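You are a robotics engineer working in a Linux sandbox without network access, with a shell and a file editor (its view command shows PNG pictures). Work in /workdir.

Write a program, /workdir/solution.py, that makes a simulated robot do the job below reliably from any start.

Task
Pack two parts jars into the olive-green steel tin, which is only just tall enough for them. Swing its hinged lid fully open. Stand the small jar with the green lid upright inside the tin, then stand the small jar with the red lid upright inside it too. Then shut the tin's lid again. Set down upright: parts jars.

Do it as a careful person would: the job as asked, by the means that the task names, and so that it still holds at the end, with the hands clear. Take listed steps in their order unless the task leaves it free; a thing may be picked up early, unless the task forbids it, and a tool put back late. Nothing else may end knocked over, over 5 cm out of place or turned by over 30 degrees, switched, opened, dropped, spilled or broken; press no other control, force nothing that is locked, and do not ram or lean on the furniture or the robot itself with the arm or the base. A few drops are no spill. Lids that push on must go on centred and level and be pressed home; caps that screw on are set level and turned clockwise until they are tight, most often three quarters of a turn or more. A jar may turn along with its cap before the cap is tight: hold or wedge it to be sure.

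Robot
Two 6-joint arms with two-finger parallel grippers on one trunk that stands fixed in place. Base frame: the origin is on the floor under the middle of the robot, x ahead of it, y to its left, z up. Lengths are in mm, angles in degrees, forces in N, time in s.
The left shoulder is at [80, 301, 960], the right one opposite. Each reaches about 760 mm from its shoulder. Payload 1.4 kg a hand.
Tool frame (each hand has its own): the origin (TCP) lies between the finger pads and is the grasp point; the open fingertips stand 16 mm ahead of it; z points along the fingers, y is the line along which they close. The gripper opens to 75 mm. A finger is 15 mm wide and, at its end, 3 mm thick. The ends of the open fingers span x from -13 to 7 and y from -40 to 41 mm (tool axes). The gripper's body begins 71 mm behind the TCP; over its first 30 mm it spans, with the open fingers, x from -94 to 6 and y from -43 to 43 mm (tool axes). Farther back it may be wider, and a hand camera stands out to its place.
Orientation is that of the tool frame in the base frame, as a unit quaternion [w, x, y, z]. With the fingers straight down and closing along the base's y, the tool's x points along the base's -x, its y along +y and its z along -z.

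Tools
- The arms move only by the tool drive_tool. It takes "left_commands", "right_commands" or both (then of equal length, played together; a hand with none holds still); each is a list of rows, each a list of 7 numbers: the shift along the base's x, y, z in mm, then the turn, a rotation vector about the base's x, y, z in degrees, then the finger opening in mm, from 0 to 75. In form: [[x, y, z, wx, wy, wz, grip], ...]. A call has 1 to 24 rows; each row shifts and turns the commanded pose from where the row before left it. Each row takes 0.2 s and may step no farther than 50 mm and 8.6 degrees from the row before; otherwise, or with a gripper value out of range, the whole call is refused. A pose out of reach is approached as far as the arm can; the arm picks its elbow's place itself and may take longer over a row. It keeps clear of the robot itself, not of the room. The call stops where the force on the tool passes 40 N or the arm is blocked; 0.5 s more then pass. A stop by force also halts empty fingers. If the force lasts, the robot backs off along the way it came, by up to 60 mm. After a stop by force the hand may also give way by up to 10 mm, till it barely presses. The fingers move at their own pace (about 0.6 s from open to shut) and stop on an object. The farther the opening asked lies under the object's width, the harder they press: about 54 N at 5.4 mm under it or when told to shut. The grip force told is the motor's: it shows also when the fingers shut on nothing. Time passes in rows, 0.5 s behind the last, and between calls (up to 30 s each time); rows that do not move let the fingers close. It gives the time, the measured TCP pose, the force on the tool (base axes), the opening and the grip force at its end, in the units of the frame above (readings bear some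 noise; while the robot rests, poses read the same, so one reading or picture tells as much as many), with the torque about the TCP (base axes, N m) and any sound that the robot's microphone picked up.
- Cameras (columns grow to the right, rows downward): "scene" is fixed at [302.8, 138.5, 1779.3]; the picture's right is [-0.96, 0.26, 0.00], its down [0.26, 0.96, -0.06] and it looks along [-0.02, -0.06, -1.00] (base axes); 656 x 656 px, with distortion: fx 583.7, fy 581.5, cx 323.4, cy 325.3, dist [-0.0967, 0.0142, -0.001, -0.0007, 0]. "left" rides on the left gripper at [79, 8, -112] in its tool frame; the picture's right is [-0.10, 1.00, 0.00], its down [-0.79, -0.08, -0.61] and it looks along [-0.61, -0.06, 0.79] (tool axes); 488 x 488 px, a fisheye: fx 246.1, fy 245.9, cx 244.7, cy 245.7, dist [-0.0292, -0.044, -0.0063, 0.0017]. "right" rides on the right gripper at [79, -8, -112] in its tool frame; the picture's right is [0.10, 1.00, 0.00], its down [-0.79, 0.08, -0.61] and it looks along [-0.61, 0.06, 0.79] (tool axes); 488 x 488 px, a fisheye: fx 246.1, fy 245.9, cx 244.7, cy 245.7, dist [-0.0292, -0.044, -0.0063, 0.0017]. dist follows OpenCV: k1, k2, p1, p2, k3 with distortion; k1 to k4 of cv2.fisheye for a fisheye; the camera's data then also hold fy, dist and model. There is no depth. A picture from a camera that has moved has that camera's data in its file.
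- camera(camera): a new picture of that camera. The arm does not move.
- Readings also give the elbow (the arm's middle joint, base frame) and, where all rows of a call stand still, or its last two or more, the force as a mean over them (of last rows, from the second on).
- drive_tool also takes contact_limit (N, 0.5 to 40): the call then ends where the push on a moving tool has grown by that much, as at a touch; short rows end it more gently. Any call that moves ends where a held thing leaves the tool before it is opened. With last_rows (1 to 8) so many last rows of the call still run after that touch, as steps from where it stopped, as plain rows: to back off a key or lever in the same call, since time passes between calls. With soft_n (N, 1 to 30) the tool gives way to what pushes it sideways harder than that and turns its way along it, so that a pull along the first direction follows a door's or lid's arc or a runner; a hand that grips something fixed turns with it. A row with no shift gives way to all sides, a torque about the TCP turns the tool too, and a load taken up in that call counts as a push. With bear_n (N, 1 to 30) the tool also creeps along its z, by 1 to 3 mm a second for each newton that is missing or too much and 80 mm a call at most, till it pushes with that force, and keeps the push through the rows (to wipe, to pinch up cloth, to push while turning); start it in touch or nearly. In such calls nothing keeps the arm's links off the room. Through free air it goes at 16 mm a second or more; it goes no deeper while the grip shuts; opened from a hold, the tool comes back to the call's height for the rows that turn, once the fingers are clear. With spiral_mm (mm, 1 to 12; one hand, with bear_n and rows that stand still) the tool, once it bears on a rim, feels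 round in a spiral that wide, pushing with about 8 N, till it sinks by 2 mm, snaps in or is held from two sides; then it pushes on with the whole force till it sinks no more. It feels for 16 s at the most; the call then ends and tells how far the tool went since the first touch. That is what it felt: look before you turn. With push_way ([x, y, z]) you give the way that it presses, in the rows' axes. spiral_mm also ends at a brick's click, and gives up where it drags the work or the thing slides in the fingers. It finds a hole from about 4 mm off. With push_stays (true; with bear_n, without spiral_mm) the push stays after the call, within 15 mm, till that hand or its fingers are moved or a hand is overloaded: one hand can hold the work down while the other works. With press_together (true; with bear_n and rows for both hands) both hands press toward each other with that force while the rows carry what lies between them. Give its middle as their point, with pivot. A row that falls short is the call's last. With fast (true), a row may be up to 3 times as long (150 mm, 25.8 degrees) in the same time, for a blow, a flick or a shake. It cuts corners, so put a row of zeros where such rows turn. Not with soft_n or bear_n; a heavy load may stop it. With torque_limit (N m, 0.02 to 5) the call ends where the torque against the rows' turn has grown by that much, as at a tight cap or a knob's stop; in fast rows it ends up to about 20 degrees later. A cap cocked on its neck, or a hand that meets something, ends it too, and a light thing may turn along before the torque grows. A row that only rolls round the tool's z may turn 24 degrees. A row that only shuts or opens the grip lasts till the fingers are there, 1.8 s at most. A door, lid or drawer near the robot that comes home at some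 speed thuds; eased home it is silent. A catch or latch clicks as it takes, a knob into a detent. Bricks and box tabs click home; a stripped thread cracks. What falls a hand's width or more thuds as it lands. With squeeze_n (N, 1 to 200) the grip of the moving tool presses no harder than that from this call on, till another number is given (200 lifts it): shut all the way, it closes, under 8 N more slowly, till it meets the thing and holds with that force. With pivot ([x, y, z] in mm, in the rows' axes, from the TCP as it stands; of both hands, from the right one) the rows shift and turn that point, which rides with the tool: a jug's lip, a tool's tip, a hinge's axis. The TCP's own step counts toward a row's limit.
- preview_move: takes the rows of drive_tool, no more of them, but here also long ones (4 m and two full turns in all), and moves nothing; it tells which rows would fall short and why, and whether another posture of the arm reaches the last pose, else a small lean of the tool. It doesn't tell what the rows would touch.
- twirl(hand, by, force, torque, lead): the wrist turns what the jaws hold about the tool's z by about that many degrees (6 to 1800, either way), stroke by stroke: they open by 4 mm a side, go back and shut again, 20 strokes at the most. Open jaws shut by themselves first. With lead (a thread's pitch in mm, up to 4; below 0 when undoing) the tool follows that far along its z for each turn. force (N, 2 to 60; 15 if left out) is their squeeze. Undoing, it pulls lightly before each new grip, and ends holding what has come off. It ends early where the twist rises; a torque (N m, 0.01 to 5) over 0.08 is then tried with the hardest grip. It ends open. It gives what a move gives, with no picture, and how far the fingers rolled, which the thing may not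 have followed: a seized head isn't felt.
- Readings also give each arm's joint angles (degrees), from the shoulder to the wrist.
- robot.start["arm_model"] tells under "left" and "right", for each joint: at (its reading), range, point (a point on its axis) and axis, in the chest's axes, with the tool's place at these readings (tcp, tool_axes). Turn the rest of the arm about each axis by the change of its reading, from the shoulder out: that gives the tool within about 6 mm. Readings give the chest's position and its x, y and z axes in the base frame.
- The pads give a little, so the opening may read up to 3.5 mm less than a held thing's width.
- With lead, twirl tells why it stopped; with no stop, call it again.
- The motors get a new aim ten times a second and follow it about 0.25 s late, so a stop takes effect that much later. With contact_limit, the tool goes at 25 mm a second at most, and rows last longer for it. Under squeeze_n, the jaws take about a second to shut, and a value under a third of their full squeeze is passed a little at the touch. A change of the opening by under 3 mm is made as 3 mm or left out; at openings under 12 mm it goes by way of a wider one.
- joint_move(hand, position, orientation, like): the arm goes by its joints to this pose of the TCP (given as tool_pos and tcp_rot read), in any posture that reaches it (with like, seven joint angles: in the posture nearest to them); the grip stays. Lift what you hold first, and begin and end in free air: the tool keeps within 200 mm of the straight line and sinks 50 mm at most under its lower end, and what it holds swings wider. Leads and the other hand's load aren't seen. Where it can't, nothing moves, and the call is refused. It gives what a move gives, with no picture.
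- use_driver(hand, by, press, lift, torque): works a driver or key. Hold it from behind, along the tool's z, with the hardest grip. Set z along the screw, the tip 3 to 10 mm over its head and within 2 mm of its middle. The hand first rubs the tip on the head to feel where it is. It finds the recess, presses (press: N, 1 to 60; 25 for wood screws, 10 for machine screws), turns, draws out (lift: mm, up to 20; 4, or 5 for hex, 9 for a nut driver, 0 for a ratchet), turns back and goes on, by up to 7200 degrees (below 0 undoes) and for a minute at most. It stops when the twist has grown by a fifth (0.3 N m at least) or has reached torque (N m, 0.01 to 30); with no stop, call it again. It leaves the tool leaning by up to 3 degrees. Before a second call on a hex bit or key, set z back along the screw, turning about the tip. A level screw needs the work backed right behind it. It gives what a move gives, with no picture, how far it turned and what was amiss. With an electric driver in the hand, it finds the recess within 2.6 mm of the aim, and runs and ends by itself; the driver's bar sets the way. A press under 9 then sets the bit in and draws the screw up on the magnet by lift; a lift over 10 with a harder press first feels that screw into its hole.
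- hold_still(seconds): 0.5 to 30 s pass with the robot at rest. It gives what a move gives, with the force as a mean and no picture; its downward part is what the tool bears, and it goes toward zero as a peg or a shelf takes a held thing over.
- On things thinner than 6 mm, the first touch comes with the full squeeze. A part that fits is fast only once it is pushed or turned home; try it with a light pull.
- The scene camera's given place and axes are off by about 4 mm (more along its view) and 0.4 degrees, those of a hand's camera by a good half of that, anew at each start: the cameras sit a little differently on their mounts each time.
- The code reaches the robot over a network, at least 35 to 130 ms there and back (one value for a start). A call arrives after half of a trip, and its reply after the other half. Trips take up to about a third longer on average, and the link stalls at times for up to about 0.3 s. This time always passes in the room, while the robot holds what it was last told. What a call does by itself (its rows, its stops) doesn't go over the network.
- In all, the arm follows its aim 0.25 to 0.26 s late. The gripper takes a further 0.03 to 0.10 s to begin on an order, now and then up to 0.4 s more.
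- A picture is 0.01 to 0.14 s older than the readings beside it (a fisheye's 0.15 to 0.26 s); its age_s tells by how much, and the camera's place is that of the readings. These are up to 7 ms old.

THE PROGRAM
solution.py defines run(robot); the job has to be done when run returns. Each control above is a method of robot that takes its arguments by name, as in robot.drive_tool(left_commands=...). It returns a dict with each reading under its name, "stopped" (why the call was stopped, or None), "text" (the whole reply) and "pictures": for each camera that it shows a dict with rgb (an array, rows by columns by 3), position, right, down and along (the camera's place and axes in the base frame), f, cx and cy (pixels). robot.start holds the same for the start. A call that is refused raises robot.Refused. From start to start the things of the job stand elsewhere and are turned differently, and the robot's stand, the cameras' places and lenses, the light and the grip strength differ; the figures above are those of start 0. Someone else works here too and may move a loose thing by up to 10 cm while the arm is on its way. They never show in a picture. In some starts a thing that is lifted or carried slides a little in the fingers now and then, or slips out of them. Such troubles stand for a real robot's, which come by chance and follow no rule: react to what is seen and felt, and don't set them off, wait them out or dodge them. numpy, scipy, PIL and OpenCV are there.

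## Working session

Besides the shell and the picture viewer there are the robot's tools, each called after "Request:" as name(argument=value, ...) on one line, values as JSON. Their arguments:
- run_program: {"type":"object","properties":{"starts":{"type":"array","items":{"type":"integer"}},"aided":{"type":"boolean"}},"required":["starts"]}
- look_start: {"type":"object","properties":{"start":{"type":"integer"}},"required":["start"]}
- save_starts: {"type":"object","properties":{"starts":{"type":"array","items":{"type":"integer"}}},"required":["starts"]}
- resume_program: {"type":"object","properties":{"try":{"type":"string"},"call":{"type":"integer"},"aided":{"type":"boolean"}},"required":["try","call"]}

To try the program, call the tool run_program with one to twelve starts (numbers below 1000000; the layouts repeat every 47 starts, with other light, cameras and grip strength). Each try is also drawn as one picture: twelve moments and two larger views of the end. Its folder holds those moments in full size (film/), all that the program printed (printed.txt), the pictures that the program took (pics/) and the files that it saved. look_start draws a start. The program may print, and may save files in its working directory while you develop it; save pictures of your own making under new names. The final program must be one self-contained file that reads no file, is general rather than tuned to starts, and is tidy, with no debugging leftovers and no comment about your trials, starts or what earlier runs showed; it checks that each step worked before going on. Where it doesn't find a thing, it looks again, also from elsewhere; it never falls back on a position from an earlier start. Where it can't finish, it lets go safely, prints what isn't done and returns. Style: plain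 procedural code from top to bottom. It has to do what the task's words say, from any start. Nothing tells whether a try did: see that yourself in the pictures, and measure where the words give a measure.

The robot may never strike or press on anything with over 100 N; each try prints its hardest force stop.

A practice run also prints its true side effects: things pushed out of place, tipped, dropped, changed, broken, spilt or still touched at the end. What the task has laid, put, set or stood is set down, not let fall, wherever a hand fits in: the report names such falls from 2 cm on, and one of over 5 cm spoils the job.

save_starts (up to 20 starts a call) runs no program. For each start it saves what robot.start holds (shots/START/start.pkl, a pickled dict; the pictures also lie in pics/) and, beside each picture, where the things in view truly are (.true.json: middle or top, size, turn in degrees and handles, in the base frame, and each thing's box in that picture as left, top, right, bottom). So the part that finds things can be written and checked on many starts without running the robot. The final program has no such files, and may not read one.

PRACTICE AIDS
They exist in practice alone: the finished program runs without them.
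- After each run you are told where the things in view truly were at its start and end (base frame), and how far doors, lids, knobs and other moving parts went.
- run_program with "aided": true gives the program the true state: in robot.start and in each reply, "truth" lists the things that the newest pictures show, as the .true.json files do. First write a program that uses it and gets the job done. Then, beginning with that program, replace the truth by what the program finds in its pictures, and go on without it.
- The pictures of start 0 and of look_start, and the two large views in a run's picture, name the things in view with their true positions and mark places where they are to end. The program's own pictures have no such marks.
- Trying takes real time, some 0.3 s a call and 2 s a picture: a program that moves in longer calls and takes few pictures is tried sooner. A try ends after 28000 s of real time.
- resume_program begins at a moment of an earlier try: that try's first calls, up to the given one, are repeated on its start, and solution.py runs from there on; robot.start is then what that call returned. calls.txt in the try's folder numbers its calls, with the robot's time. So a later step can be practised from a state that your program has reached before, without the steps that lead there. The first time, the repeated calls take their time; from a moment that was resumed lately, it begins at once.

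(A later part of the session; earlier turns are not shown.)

Request:
run_program(starts=[471290,538887,239193,610653,539572,807685,521183,489713])

```text
start 471290: the program ran to its end; ended at 268 s after 154 calls; force stops 0; side effects: none; picture: runs/047_start471290/film.png
truly, at the start (base frame, mm): battery tin lid middle [440.0, 11.0, 814.0], turned to -0.0 degrees (shut 0.0, open 100.0); M5 parts jar middle [536.0, -97.0, 777.0], turned -45.0 degrees; M3 parts jar middle [296.0, 143.0, 777.0], turned -45.0 degrees; red jar lid middle [296.0, 143.0, 802.0], turned -45.0 degrees; green jar lid middle [536.0, -97.0, 802.0], turned -45.0 degrees; steel battery tin middle [441.0, 5.0, 781.0], turned -171.0 degrees; parts dish middle [447.0, 309.0, 762.0], turned -45.0 degrees; circuit board middle [385.0, 357.0, 756.0], turned -53.0 degrees; radio yaw gimbal middle [544.0, 270.0, 788.0], turned to 0.0 degrees (shut -25.0, open 25.0); circuit board middle [332.0, 410.0, 756.0], turned -39.0 degrees; radio controller middle [579.0, 240.0, 774.0], turned -45.0 degrees; radio pitch stick middle [609.0, 205.0, 814.0], turned to -0.0 degrees (shut -25.0, open 25.0); radio roll gimbal middle [609.0, 205.0, 788.0], turned to 0.0 degrees (shut -25.0, open 25.0); blue jar lid middle [628.0, -161.0, 802.0], turned -45.0 degrees; M2 parts jar middle [628.0, -161.0, 777.0], turned -45.0 degrees; insulating tape middle [537.0, 396.0, 759.0], turned -45.0 degrees
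truly, at the end (base frame, mm): battery tin lid middle [428.0, 18.0, 814.0], turned to -0.0 degrees (shut 0.0, open 100.0); M5 parts jar middle [465.0, 22.0, 779.0], turned -148.0 degrees; steel battery tin top [429.0, 12.0, 752.0], turned -171.0 degrees; M3 parts jar middle [400.0, 13.0, 779.0], turned 95.0 degrees; circuit board middle [332.0, 410.0, 756.0], turned -39.0 degrees; soldering iron middle [348.0, 589.0, 790.0], turned 45.0 degrees; circuit board middle [385.0, 357.0, 756.0], turned -53.0 degrees; solder wire tube middle [419.0, 501.0, 757.0], turned 25.0 degrees; iron stand middle [339.0, 580.0, 775.0], turned -45.0 degrees; nail brush middle [484.0, 463.0, 767.0], turned 35.0 degrees; soldering iron cord middle [178.0, 612.0, 756.0]; parts dish middle [447.0, 309.0, 762.0], turned -45.0 degrees; brass wool middle [477.0, 598.0, 769.0], slid to -0.0 (shut 0.0, open 7.0); brass wool tip cleaner middle [477.0, 598.0, 761.0], turned -45.0 degrees; insulating tape middle [537.0, 396.0, 759.0], turned -45.0 degrees; radio throttle stick middle [536.0, 262.0, 811.0], turned to -25.0 degrees (shut -25.0, open 25.0)
truly, parts that move: battery tin lid turns from 0 (shut) to 100 (open) degrees: -0 at the start, -0 to 100 on the way, -0 at the end; radio yaw gimbal turns from -25 (shut) to 25 (open) degrees: 0 at the start, 0 to 0 on the way, 0 at the end; radio pitch stick turns from -25 (shut) to 25 (open) degrees: -0 at the start, -0 to -0 on the way, -0 at the end; radio roll gimbal turns from -25 (shut) to 25 (open) degrees: 0 at the start, 0 to 0 on the way, 0 at the end; soldering station switch turns from -20 (shut) to 20 (open) degrees: -20 at the start, -20 to -20 on the way, -20 at the end; brass wool slides from 0 (shut) to 7 (open) mm: -0 at the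 start, -0 to -0 on the way, -0 at the end; radio throttle stick turns from -25 (shut) to 25 (open) degrees: -25 at the start, -25 to -25 on the way, -25 at the end; radio power button slides from 0 (shut) to 2 (open) mm: -0 at the start, -0 to -0 on the way, -0 at the end
Done: both jars stand in the tin and its lid is shut.

start 538887: the program ran to its end; ended at 341 s after 180 calls; force stops 0; side effects: none; picture: runs/047_start538887/film.png
truly, at the start (base frame, mm): battery tin lid middle [388.0, 53.0, 814.0], turned to -0.0 degrees (shut 0.0, open 100.0); M5 parts jar middle [526.0, -88.0, 777.0], turned -45.0 degrees; M3 parts jar middle [286.0, 153.0, 777.0], turned -45.0 degrees; red jar lid middle [286.0, 153.0, 802.0], turned -45.0 degrees; steel battery tin middle [384.0, 57.0, 781.0], turned 44.0 degrees; green jar lid middle [526.0, -88.0, 802.0], turned -45.0 degrees; circuit board middle [385.0, 357.0, 756.0], turned -53.0 degrees; parts dish middle [448.0, 309.0, 762.0], turned -45.0 degrees; circuit board middle [332.0, 410.0, 756.0], turned -39.0 degrees; radio yaw gimbal middle [544.0, 270.0, 788.0], turned to 0.0 degrees (shut -25.0, open 25.0); radio controller middle [579.0, 239.0, 774.0], turned -45.0 degrees; radio roll gimbal middle [610.0, 205.0, 788.0], turned to 0.0 degrees (shut -25.0, open 25.0); blue jar lid middle [618.0, -151.0, 802.0], turned -45.0 degrees; insulating tape middle [537.0, 396.0, 759.0], turned -45.0 degrees; solder wire tube middle [420.0, 501.0, 757.0], turned 25.0 degrees; M2 parts jar middle [618.0, -151.0, 777.0], turned -45.0 degrees
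truly, at the end (base frame, mm): battery tin lid middle [388.0, 50.0, 814.0], turned to -0.0 degrees (shut 0.0, open 100.0); steel battery tin top [384.0, 54.0, 752.0], turned 43.0 degrees; circuit board middle [332.0, 410.0, 756.0], turned -39.0 degrees; soldering iron middle [348.0, 588.0, 790.0], turned 45.0 degrees; circuit board middle [385.0, 357.0, 756.0], turned -53.0 degrees; solder wire tube middle [420.0, 501.0, 757.0], turned 25.0 degrees; iron stand middle [339.0, 580.0, 775.0], turned -45.0 degrees; soldering iron cord middle [178.0, 612.0, 756.0]; nail brush middle [484.0, 463.0, 767.0], turned 35.0 degrees; parts dish middle [448.0, 309.0, 762.0], turned -45.0 degrees; brass wool middle [477.0, 598.0, 769.0], slid to -0.0 (shut 0.0, open 7.0); brass wool tip cleaner middle [477.0, 598.0, 761.0], turned -45.0 degrees; insulating tape middle [537.0, 396.0, 759.0], turned -45.0 degrees; radio throttle stick middle [536.0, 262.0, 811.0], turned to -25.0 degrees (shut -25.0, open 25.0); soldering temperature dial middle [307.0, 762.0, 828.0], turned to -125.0 degrees (shut -125.0, open 125.0); radio yaw gimbal middle [544.0, 270.0, 788.0], turned to 0.0 degrees (shut -25.0, open 25.0)
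truly, parts that move: battery tin lid turns from 0 (shut) to 100 (open) degrees: -0 at the start, -0 to 100 on the way, -0 at the end; radio yaw gimbal turns from -25 (shut) to 25 (open) degrees: 0 at the start, 0 to 0 on the way, 0 at the end; radio roll gimbal turns from -25 (shut) to 25 (open) degrees: 0 at the start, 0 to 0 on the way, 0 at the end; soldering station switch turns from -20 (shut) to 20 (open) degrees: -20 at the start, -20 to -20 on the way, -20 at the end; brass wool slides from 0 (shut) to 7 (open) mm: -0 at the start, -0 to -0 on the way, -0 at the end; radio throttle stick turns from -25 (shut) to 25 (open) degrees: -25 at the start, -25 to -25 on the way, -25 at the end; radio pitch stick turns from -25 (shut) to 25 (open) degrees: -0 at the start, -0 to -0 on the way, -0 at the end; radio power button slides from 0 (shut) to 2 (open) mm: -0 at the start, -0 to -0 on the way, -0 at the end
Done: both jars stand in the tin and its lid is shut.

start 239193: the program ran to its end; ended at 202 s after 116 calls; force stops 0; side effects: none; picture: runs/047_start239193/film.png
truly, at the start (base frame, mm): battery tin lid middle [497.0, 5.0, 814.0], turned to -0.0 degrees (shut 0.0, open 100.0); M5 parts jar middle [682.0, -39.0, 777.0], turned -45.0 degrees; M3 parts jar middle [442.0, 202.0, 777.0], turned -45.0 degrees; red jar lid middle [442.0, 202.0, 802.0], turned -45.0 degrees; steel battery tin middle [501.0, 10.0, 781.0], turned -37.0 degrees; circuit board middle [421.0, 392.0, 756.0], turned -53.0 degrees; parts dish middle [483.0, 344.0, 762.0], turned -45.0 degrees; radio throttle stick middle [571.0, 297.0, 811.0], turned to -25.0 degrees (shut -25.0, open 25.0); circuit board middle [368.0, 445.0, 756.0], turned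 -39.0 degrees; radio yaw gimbal middle [580.0, 305.0, 788.0], turned to 0.0 degrees (shut -25.0, open 25.0); radio power button middle [610.0, 270.0, 792.0], slid to -0.0 (shut 0.0, open 2.0); radio arm switch middle [594.0, 337.0, 803.0], turned to -20.0 degrees (shut -20.0, open 20.0); radio controller middle [614.0, 275.0, 774.0], turned -45.0 degrees; radio pitch stick middle [645.0, 240.0, 814.0], turned to -0.0 degrees (shut -25.0, open 25.0); radio roll gimbal middle [645.0, 240.0, 788.0], turned to 0.0 degrees (shut -25.0, open 25.0)
truly, at the end (base frame, mm): battery tin lid middle [518.0, 7.0, 814.0], turned to -0.0 degrees (shut 0.0, open 100.0); steel battery tin top [521.0, 13.0, 752.0], turned -28.0 degrees; circuit board middle [368.0, 445.0, 756.0], turned -39.0 degrees; circuit board middle [421.0, 392.0, 756.0], turned -53.0 degrees; solder wire tube middle [455.0, 537.0, 757.0], turned 25.0 degrees; parts dish middle [483.0, 344.0, 762.0], turned -45.0 degrees; nail brush middle [520.0, 499.0, 767.0], turned 35.0 degrees; radio throttle stick middle [571.0, 297.0, 811.0], turned to -25.0 degrees (shut -25.0, open 25.0); insulating tape middle [573.0, 431.0, 759.0], turned -45.0 degrees; radio arm switch middle [594.0, 337.0, 803.0], turned to -20.0 degrees (shut -20.0, open 20.0); radio yaw gimbal middle [580.0, 305.0, 788.0], turned to 0.0 degrees (shut -25.0, open 25.0); radio power button middle [610.0, 270.0, 792.0], slid to -0.0 (shut 0.0, open 2.0)
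truly, parts that move: battery tin lid turns from 0 (shut) to 100 (open) degrees: -0 at the start, -0 to 99.1 on the way, -0 at the end; radio throttle stick turns from -25 (shut) to 25 (open) degrees: -25 at the start, -25 to -25 on the way, -25 at the end; radio yaw gimbal turns from -25 (shut) to 25 (open) degrees: 0 at the start, 0 to 0 on the way, 0 at the end; radio power button slides from 0 (shut) to 2 (open) mm: -0 at the start, -0 to -0 on the way, -0 at the end; radio arm switch turns from -20 (shut) to 20 (open) degrees: -20 at the start, -20 to -20 on the way, -20 at the end; radio pitch stick turns from -25 (shut) to 25 (open) degrees: -0 at the start, -0 to -0 on the way, -0 at the end; radio roll gimbal turns from -25 (shut) to 25 (open) degrees: 0 at the start, 0 to 0 on the way, 0 at the end; soldering station switch turns from -20 (shut) to 20 (open) degrees: -20 at the start, -20 to -20 on the way, -20 at the end
Done: both jars stand in the tin and its lid is shut.

start 610653: the program ran to its end; ended at 220 s after 127 calls; force stops 0; side effects: none; picture: runs/047_start610653/film.png
truly, at the start (base frame, mm): battery tin lid middle [510.0, 67.0, 814.0], turned to -0.0 degrees (shut 0.0, open 100.0); M5 parts jar middle [543.0, -178.0, 777.0], turned -45.0 degrees; M3 parts jar middle [303.0, 62.0, 777.0], turned -45.0 degrees; red jar lid middle [303.0, 62.0, 802.0], turned -45.0 degrees; green jar lid middle [543.0, -178.0, 802.0], turned -45.0 degrees; steel battery tin middle [506.0, 63.0, 781.0], turned 134.0 degrees; circuit board middle [385.0, 357.0, 756.0], turned -53.0 degrees; parts dish middle [448.0, 309.0, 762.0], turned -45.0 degrees; radio throttle stick middle [536.0, 262.0, 811.0], turned to -25.0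 degrees (shut -25.0, open 25.0); circuit board middle [332.0, 410.0, 756.0], turned -39.0 degrees; radio yaw gimbal middle [544.0, 270.0, 788.0], turned to 0.0 degrees (shut -25.0, open 25.0); radio power button middle [574.0, 235.0, 792.0], slid to -0.0 (shut 0.0, open 2.0); radio controller middle [579.0, 239.0, 774.0], turned -45.0 degrees; radio pitch stick middle [610.0, 205.0, 814.0], turned to -0.0 degrees (shut -25.0, open 25.0)
truly, at the end (base frame, mm): battery tin lid middle [507.0, 62.0, 814.0], turned to -0.0 degrees (shut 0.0, open 100.0); steel battery tin top [502.0, 58.0, 752.0], turned 133.0 degrees; circuit board middle [332.0, 410.0, 756.0], turned -39.0 degrees; soldering iron middle [348.0, 588.0, 790.0], turned 45.0 degrees; circuit board middle [385.0, 357.0, 756.0], turned -53.0 degrees; solder wire tube middle [420.0, 501.0, 757.0], turned 25.0 degrees; iron stand middle [339.0, 580.0, 775.0], turned -45.0 degrees; soldering iron cord middle [178.0, 612.0, 756.0]; nail brush middle [484.0, 463.0, 767.0], turned 35.0 degrees; soldering station switch middle [340.0, 719.0, 833.0], turned to -20.0 degrees (shut -20.0, open 20.0); parts dish middle [448.0, 309.0, 762.0], turned -45.0 degrees; brass wool middle [477.0, 598.0, 769.0], slid to -0.0 (shut 0.0, open 7.0); brass wool tip cleaner middle [477.0, 598.0, 761.0], turned -45.0 degrees; insulating tape middle [537.0, 396.0, 759.0], turned -45.0 degrees; radio throttle stick middle [536.0, 262.0, 811.0], turned to -25.0 degrees (shut -25.0, open 25.0); radio arm switch middle [559.0, 302.0, 803.0], turned to -20.0 degrees (shut -20.0, open 20.0)
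truly, parts that move: battery tin lid turns from 0 (shut) to 100 (open) degrees: -0 at the start, -0 to 97.2 on the way, -0 at the end; radio throttle stick turns from -25 (shut) to 25 (open) degrees: -25 at the start, -25 to -25 on the way, -25 at the end; radio yaw gimbal turns from -25 (shut) to 25 (open) degrees: 0 at the start, 0 to 0 on the way, 0 at the end; radio power button slides from 0 (shut) to 2 (open) mm: -0 at the start, -0 to -0 on the way, -0 at the end; radio pitch stick turns from -25 (shut) to 25 (open) degrees: -0 at the start, -0 to -0 on the way, -0 at the end; soldering station switch turns from -20 (shut) to 20 (open) degrees: -20 at the start, -20 to -20 on the way, -20 at the end; brass wool slides from 0 (shut) to 7 (open) mm: -0 at the start, -0 to -0 on the way, -0 at the end; radio roll gimbal turns from -25 (shut) to 25 (open) degrees: 0 at the start, 0 to 0 on the way, 0 at the end
Done: both jars stand in the tin and its lid is shut.

start 539572: the program ran to its end; ended at 228 s after 130 calls; force stops 0; side effects: none; picture: runs/047_start539572/film.png
truly, at the start (base frame, mm): battery tin lid middle [529.0, -74.0, 814.0], turned to -0.0 degrees (shut 0.0, open 100.0); M5 parts jar middle [684.0, -108.0, 777.0], turned -45.0 degrees; M3 parts jar middle [443.0, 132.0, 777.0], turned -45.0 degrees; red jar lid middle [443.0, 132.0, 802.0], turned -45.0 degrees; steel battery tin middle [530.0, -68.0, 781.0], turned -4.0 degrees; circuit board middle [456.0, 357.0, 756.0], turned -53.0 degrees; parts dish middle [518.0, 309.0, 762.0], turned -45.0 degrees; circuit board middle [403.0, 410.0, 756.0], turned -39.0 degrees; green jar lid middle [684.0, -108.0, 802.0], turned -45.0 degrees; radio throttle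 stick middle [607.0, 262.0, 811.0], turned to -25.0 degrees (shut -25.0, open 25.0)
truly, at the end (base frame, mm): battery tin lid middle [529.0, -67.0, 814.0], turned to -0.0 degrees (shut 0.0, open 100.0); soldering iron middle [419.0, 589.0, 790.0], turned 45.0 degrees; circuit board middle [403.0, 410.0, 756.0], turned -39.0 degrees; soldering iron cord middle [249.0, 612.0, 756.0]; iron stand middle [410.0, 580.0, 775.0], turned -45.0 degrees; circuit board middle [456.0, 357.0, 756.0], turned -53.0 degrees; solder wire tube middle [490.0, 501.0, 757.0], turned 25.0 degrees; soldering temperature dial middle [377.0, 762.0, 828.0], turned to -125.0 degrees (shut -125.0, open 125.0); nail brush middle [555.0, 463.0, 767.0], turned 35.0 degrees; parts dish middle [518.0, 309.0, 762.0], turned -45.0 degrees; brass wool middle [548.0, 598.0, 769.0], slid to -0.0 (shut 0.0, open 7.0); brass wool tip cleaner middle [548.0, 598.0, 761.0], turned -45.0 degrees; soldering station middle [410.0, 764.0, 785.0], turned -45.0 degrees; insulating tape middle [608.0, 396.0, 759.0], turned -45.0 degrees; radio throttle stick middle [607.0, 262.0, 811.0], turned to -25.0 degrees (shut -25.0, open 25.0)
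truly, parts that move: battery tin lid turns from 0 (shut) to 100 (open) degrees: -0 at the start, -0 to 100 on the way, -0 at the end; radio throttle stick turns from -25 (shut) to 25 (open) degrees: -25 at the start, -25 to -25 on the way, -25 at the end; soldering station switch turns from -20 (shut) to 20 (open) degrees: -20 at the start, -20 to -20 on the way, -20 at the end; soldering temperature dial turns from -125 (shut) to 125 (open) degrees: -125 at the start, -125 to -125 on the way, -125 at the end; brass wool slides from 0 (shut) to 7 (open) mm: -0 at the start, -0 to -0 on the way, -0 at the end; radio pitch stick turns from -25 (shut) to 25 (open) degrees: -0 at the start, -0 to -0 on the way, -0 at the end; radio roll gimbal turns from -25 (shut) to 25 (open) degrees: 0 at the start, 0 to 0 on the way, 0 at the end; radio power button slides from 0 (shut) to 2 (open) mm: -0 at the start, -0 to -0 on the way, -0 at the end
Done: both jars stand in the tin and its lid is shut.

start 807685: the program ran to its end; ended at 218 s after 130 calls; force stops 0; side effects: none; picture: runs/047_start807685/film.png
truly, at the start (base frame, mm): battery tin lid middle [467.0, -12.0, 814.0], turned to -0.0 degrees (shut 0.0, open 100.0); M5 parts jar middle [673.0, -48.0, 777.0], turned -45.0 degrees; M3 parts jar middle [433.0, 193.0, 777.0], turned -45.0 degrees; red jar lid middle [433.0, 193.0, 802.0], turned -45.0 degrees; steel battery tin middle [467.0, -17.0, 781.0], turned 179.0 degrees; parts dish middle [483.0, 345.0, 762.0], turned -45.0 degrees; radio throttle stick middle [571.0, 297.0, 811.0], turned to -25.0 degrees (shut -25.0, open 25.0); circuit board middle [421.0, 393.0, 756.0], turned -53.0 degrees; radio yaw gimbal middle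 [580.0, 306.0, 788.0], turned to 0.0 degrees (shut -25.0, open 25.0); circuit board middle [368.0, 446.0, 756.0], turned -39.0 degrees; radio power button middle [609.0, 270.0, 792.0], slid to -0.0 (shut 0.0, open 2.0); radio arm switch middle [594.0, 337.0, 803.0], turned to -20.0 degrees (shut -20.0, open 20.0); radio controller middle [614.0, 275.0, 774.0], turned -45.0 degrees; radio pitch stick middle [645.0, 241.0, 814.0], turned to -0.0 degrees (shut -25.0, open 25.0); radio roll gimbal middle [645.0, 241.0, 788.0], turned to 0.0 degrees (shut -25.0, open 25.0)
truly, at the end (base frame, mm): battery tin lid middle [468.0, -18.0, 814.0], turned to -0.0 degrees (shut 0.0, open 100.0); M5 parts jar middle [508.0, -20.0, 779.0], turned -90.0 degrees; steel battery tin top [468.0, -23.0, 752.0], turned -179.0 degrees; M3 parts jar middle [443.0, -26.0, 779.0], turned 69.0 degrees; circuit board middle [368.0, 446.0, 756.0], turned -39.0 degrees; circuit board middle [421.0, 393.0, 756.0], turned -53.0 degrees; parts dish middle [483.0, 345.0, 762.0], turned -45.0 degrees; nail brush middle [520.0, 499.0, 767.0], turned 35.0 degrees; radio throttle stick middle [571.0, 297.0, 811.0], turned to -25.0 degrees (shut -25.0, open 25.0); insulating tape middle [573.0, 432.0, 759.0], turned -45.0 degrees; radio arm switch middle [594.0, 337.0, 803.0], turned to -20.0 degrees (shut -20.0, open 20.0); radio yaw gimbal middle [580.0, 306.0, 788.0], turned to 0.0 degrees (shut -25.0, open 25.0); radio power button middle [609.0, 270.0, 792.0], slid to -0.0 (shut 0.0, open 2.0)
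truly, parts that move: battery tin lid turns from 0 (shut) to 100 (open) degrees: -0 at the start, -0 to 99.9 on the way, -0 at the end; radio throttle stick turns from -25 (shut) to 25 (open) degrees: -25 at the start, -25 to -25 on the way, -25 at the end; radio yaw gimbal turns from -25 (shut) to 25 (open) degrees: 0 at the start, 0 to 0 on the way, 0 at the end; radio power button slides from 0 (shut) to 2 (open) mm: -0 at the start, -0 to -0 on the way, -0 at the end; radio arm switch turns from -20 (shut) to 20 (open) degrees: -20 at the start, -20 to -20 on the way, -20 at the end; radio pitch stick turns from -25 (shut) to 25 (open) degrees: -0 at the start, -0 to -0 on the way, -0 at the end; radio roll gimbal turns from -25 (shut) to 25 (open) degrees: 0 at the start, 0 to 0 on the way, 0 at the end; soldering station switch turns from -20 (shut) to 20 (open) degrees: -20 at the start, -20 to -20 on the way, -20 at the end
Done: both jars stand in the tin and its lid is shut.

start 521183: the program ran to its end; ended at 206 s after 116 calls; force stops 0; side effects: none; picture: runs/047_start521183/film.png
truly, at the start (base frame, mm): battery tin lid middle [412.0, 159.0, 814.0], turned to -0.0 degrees (shut 0.0, open 100.0); M5 parts jar middle [476.0, 33.0, 777.0], turned -45.0 degrees; steel battery tin top [412.0, 153.0, 752.0], turned -175.0 degrees; M3 parts jar middle [235.0, 274.0, 777.0], turned -45.0 degrees; red jar lid middle [235.0, 274.0, 802.0], turned -45.0 degrees; steel battery tin middle [412.0, 153.0, 781.0], turned -175.0 degrees; circuit board middle [421.0, 392.0, 756.0], turned -53.0 degrees; parts dish middle [483.0, 344.0, 762.0], turned -45.0 degrees; circuit board middle [368.0, 445.0, 756.0], turned -39.0 degrees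; blue jar lid middle [568.0, -30.0, 802.0], turned -45.0 degrees; radio throttle stick middle [571.0, 297.0, 811.0], turned to -25.0 degrees (shut -25.0, open 25.0); M2 parts jar middle [568.0, -30.0, 777.0], turned -45.0 degrees; green jar lid middle [476.0, 33.0, 802.0], turned -45.0 degrees; radio yaw gimbal middle [580.0, 305.0, 788.0], turned to 0.0 degrees (shut -25.0, open 25.0); radio arm switch middle [594.0, 337.0, 803.0], turned to -20.0 degrees (shut -20.0, open 20.0); radio power button middle [610.0, 270.0, 792.0], slid to -0.0 (shut 0.0, open 2.0)
truly, at the end (base frame, mm): battery tin lid middle [413.0, 155.0, 814.0], turned to -0.0 degrees (shut 0.0, open 100.0); steel battery tin top [414.0, 150.0, 752.0], turned -174.0 degrees; M3 parts jar middle [438.0, 161.0, 779.0], turned 13.0 degrees; circuit board middle [368.0, 445.0, 756.0], turned -39.0 degrees; soldering iron middle [384.0, 624.0, 790.0], turned 45.0 degrees; circuit board middle [421.0, 392.0, 756.0], turned -53.0 degrees; solder wire tube middle [455.0, 537.0, 757.0], turned 25.0 degrees; iron stand middle [375.0, 615.0, 775.0], turned -45.0 degrees; soldering iron cord middle [214.0, 647.0, 756.0]; parts dish middle [483.0, 344.0, 762.0], turned -45.0 degrees; nail brush middle [520.0, 499.0, 767.0], turned 35.0 degrees; green jar lid middle [374.0, 153.0, 804.0], turned -149.0 degrees; red jar lid middle [438.0, 161.0, 804.0], turned 13.0 degrees; insulating tape middle [573.0, 431.0, 759.0], turned -45.0 degrees; brass wool middle [513.0, 633.0, 769.0], slid to -0.0 (shut 0.0, open 7.0); steel battery tin middle [414.0, 150.0, 781.0], turned -174.0 degrees
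truly, parts that move: battery tin lid turns from 0 (shut) to 100 (open) degrees: -0 at the start, -0 to 99.6 on the way, -0 at the end; radio throttle stick turns from -25 (shut) to 25 (open) degrees: -25 at the start, -25 to -25 on the way, -25 at the end; radio yaw gimbal turns from -25 (shut) to 25 (open) degrees: 0 at the start, 0 to 0 on the way, 0 at the end; radio arm switch turns from -20 (shut) to 20 (open) degrees: -20 at the start, -20 to -20 on the way, -20 at the end; radio power button slides from 0 (shut) to 2 (open) mm: -0 at the start, -0 to -0 on the way, -0 at the end; soldering station switch turns from -20 (shut) to 20 (open) degrees: -20 at the start, -20 to -20 on the way, -20 at the end; radio pitch stick turns from -25 (shut) to 25 (open) degrees: -0 at the start, -0 to -0 on the way, -0 at the end; radio roll gimbal turns from -25 (shut) to 25 (open) degrees: 0 at the start, 0 to 0 on the way, 0 at the end
Done: both jars stand in the tin and its lid is shut.

start 489713: the program ran to its end; ended at 205 s after 121 calls; force stops 0; side effects: none; picture: runs/047_start489713/film.png
truly, at the start (base frame, mm): battery tin lid middle [487.0, 22.0, 814.0], turned to -0.0 degrees (shut 0.0, open 100.0); M5 parts jar middle [592.0, -129.0, 777.0], turned -45.0 degrees; M3 parts jar middle [351.0, 111.0, 777.0], turned -45.0 degrees; red jar lid middle [351.0, 111.0, 802.0], turned -45.0 degrees; steel battery tin middle [491.0, 27.0, 781.0], turned -35.0 degrees; parts dish middle [483.0, 345.0, 762.0], turned -45.0 degrees; radio throttle stick middle [571.0, 297.0, 811.0], turned to -25.0 degrees (shut -25.0, open 25.0); circuit board middle [421.0, 393.0, 756.0], turned -53.0 degrees; radio yaw gimbal middle [580.0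, 306.0, 788.0], turned to 0.0 degrees (shut -25.0, open 25.0); circuit board middle [368.0, 446.0, 756.0], turned -39.0 degrees; green jar lid middle [592.0, -129.0, 802.0], turned -45.0 degrees; radio power button middle [609.0, 270.0, 792.0], slid to -0.0 (shut 0.0, open 2.0); radio arm switch middle [594.0, 337.0, 803.0], turned to -20.0 degrees (shut -20.0, open 20.0); radio controller middle [614.0, 275.0, 774.0], turned -45.0 degrees; radio pitch stick middle [645.0, 241.0, 814.0], turned to -0.0 degrees (shut -25.0, open 25.0); radio roll gimbal middle [645.0, 241.0, 788.0], turned to 0.0 degrees (shut -25.0, open 25.0)
truly, at the end (base frame, mm): battery tin lid middle [497.0, 30.0, 814.0], turned to -0.0 degrees (shut 0.0, open 100.0); steel battery tin top [500.0, 35.0, 752.0], turned -31.0 degrees; circuit board middle [368.0, 446.0, 756.0], turned -39.0 degrees; circuit board middle [421.0, 393.0, 756.0], turned -53.0 degrees; parts dish middle [483.0, 345.0, 762.0], turned -45.0 degrees; nail brush middle [520.0, 499.0, 767.0], turned 35.0 degrees; radio throttle stick middle [571.0, 297.0, 811.0], turned to -25.0 degrees (shut -25.0, open 25.0); insulating tape middle [573.0, 432.0, 759.0], turned -45.0 degrees; radio arm switch middle [594.0, 337.0, 803.0], turned to -20.0 degrees (shut -20.0, open 20.0); radio yaw gimbal middle [580.0, 306.0, 788.0], turned to 0.0 degrees (shut -25.0, open 25.0)
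truly, parts that move: battery tin lid turns from 0 (shut) to 100 (open) degrees: -0 at the start, -0 to 99.6 on the way, -0 at the end; radio throttle stick turns from -25 (shut) to 25 (open) degrees: -25 at the start, -25 to -25 on the way, -25 at the end; radio yaw gimbal turns from -25 (shut) to 25 (open) degrees: 0 at the start, 0 to 0 on the way, 0 at the end; radio power button slides from 0 (shut) to 2 (open) mm: -0 at the start, -0 to -0 on the way, -0 at the end; radio arm switch turns from -20 (shut) to 20 (open) degrees: -20 at the start, -20 to -20 on the way, -20 at the end; radio pitch stick turns from -25 (shut) to 25 (open) degrees: -0 at the start, -0 to -0 on the way, -0 at the end; radio roll gimbal turns from -25 (shut) to 25 (open) degrees: 0 at the start, 0 to 0 on the way, 0 at the end; brass wool slides from 0 (shut) to 7 (open) mm: -0 at the start, -0 to -0 on the way, -0 at the end
Done: both jars stand in the tin and its lid is shut.
```

```bash
cd /workdir && python3 dev/brief.py runs/047_*; grep -h "clings" runs/047_*/log.txt | awk '{print $NF}' | tr '\n' ' '
```

```text
047_start239193 . S pin@30 led@46 . S [NOTE transfer green right 1.38 stand_in_tin 50.00] gri44.1@79 tin?0.91/0.31@86.2 low44.1@95 . S [NOTE transfer red left 0.12 stand_in_tin 20.00] gri44.3@129 low44.3@146 . S pin@179 [HEARD heard: thud] led@192 . S END 201.7 cpu 13.92
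047_start471290 . S pin@38 led@51 . S pin@81 led@97 . S [NOTE transfer green right 0.89 stand_in_tin 45.00] gri44.5@133 jar?0.78@143.1 low44.5@152 . S [NOTE transfer red left 0.09 stand_in_tin 15.00] gri45.1@195 low45.0@214 . S pin@243 led@257 . S END 268.0 cpu 21.85
047_start489713 . S pin@27 led@43 . S [NOTE transfer green right 0.74 stand_in_tin 45.00] gri43.4@75 tin?0.94/0.29@81.8 low43.4@93 . S [NOTE transfer red left 0.09 stand_in_tin 15.00] gri45.0@133 low45.0@150 . S pin@183 led@195 [HEARD heard: thud] . S END 205.2 cpu 10.08
047_start521183 . S pin@27 led@39 . S [NOTE transfer green right 0.94 stand_in_tin 45.00] gri43.7@76 low43.5@96 jar?0.67@101.7 . S [NOTE transfer red left 0.30 stand_in_tin -5.00] gri44.7@134 low44.7@149 . S pin@181 led@193 . S END 205.7 cpu 13.52
047_start538887 . S pin@55 led@63 . S pin@95 led@113 . S [NOTE transfer green right 0.29 stand_in_tin 15.00] gri44.3@152 . S low43.4@184 . S [NOTE transfer red left 0.36 stand_in_tin 40.00] gri43.7@225 low43.7@245 . S pin@276 led@294 . S pin@323 led@330 . S END 340.4 cpu 51.59
047_start539572 . S pin@39 led@52 . S [NOTE transfer green right 0.69 stand_in_tin 45.00] gri44.2@88 jar?0.78@94.9 tin?0.85/0.31@98.4 low44.2@109 . S [NOTE transfer red right 0.23 stand_in_tin 30.00] gri43.7@152 low43.7@170 jar?0.58@175.3 . S pin@204 [HEARD heard: thud] led@215 . S END 227.6 cpu 10.12
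047_start610653 . S pin@29 led@43 . S [NOTE transfer green left 1.57 stand_in_tin 55.00] gri44.6@81 tin?1.00/0.21@88.7 . S low43.9@110 jar?0.45@115.2 . S [NOTE transfer red left 0.09 stand_in_tin 15.00] gri44.9@146 low44.9@163 . S pin@199 led@210 . S END 220.3 cpu 13.82
047_start807685 . S pin@29 led@44 . S [NOTE transfer green right 1.38 stand_in_tin 50.00] gri45.0@80 tin?0.91/0.24@87.5 low45.0@102 . S [NOTE transfer red left 0.12 stand_in_tin 20.00] gri43.5@139 low43.5@161 . S pin@192 led@206 [STOPPED None out of reach, approached as far as the arm can: row 1 (ro] [NOTE joint_move] . S END 217.6 cpu 9.96
-17.4] -15.4] -17.8] ] -14.5] -17.6] -10.4] -15.6] -15.2] -19.2] -18.8] False False -15.9] -21.4] -16.4] 
```

```bash
cd /workdir && ls && cat dev/final.sh && cat dev/build.sh
```

```text
dev
pics
runs
shots
solution.py
src
src_v10
src_v2
src_v3
src_v4
src_v7
start0
#!/bin/sh
# final build: sources without LOG lines
cd /workdir && cat src/[a-e]_*.py | grep -v '^ *LOG(' | python3 -c "
import sys,re
print(re.sub(r'\n{4,}', '\n\n\n', sys.stdin.read()).rstrip())" > ${1:-solution.py} && python3 -c "exec(open('${1:-solution.py}').read())"
#!/bin/sh
# build.sh [python statement for dev, e.g. "FAULT=dict(seed=0,colours=['red'],rows=(10,40))"]
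cd /workdir && cat src/[a-e]_*.py dev/log.py > solution.py && echo "$1" >> solution.py && python3 -c "exec(open('solution.py').read())"
```

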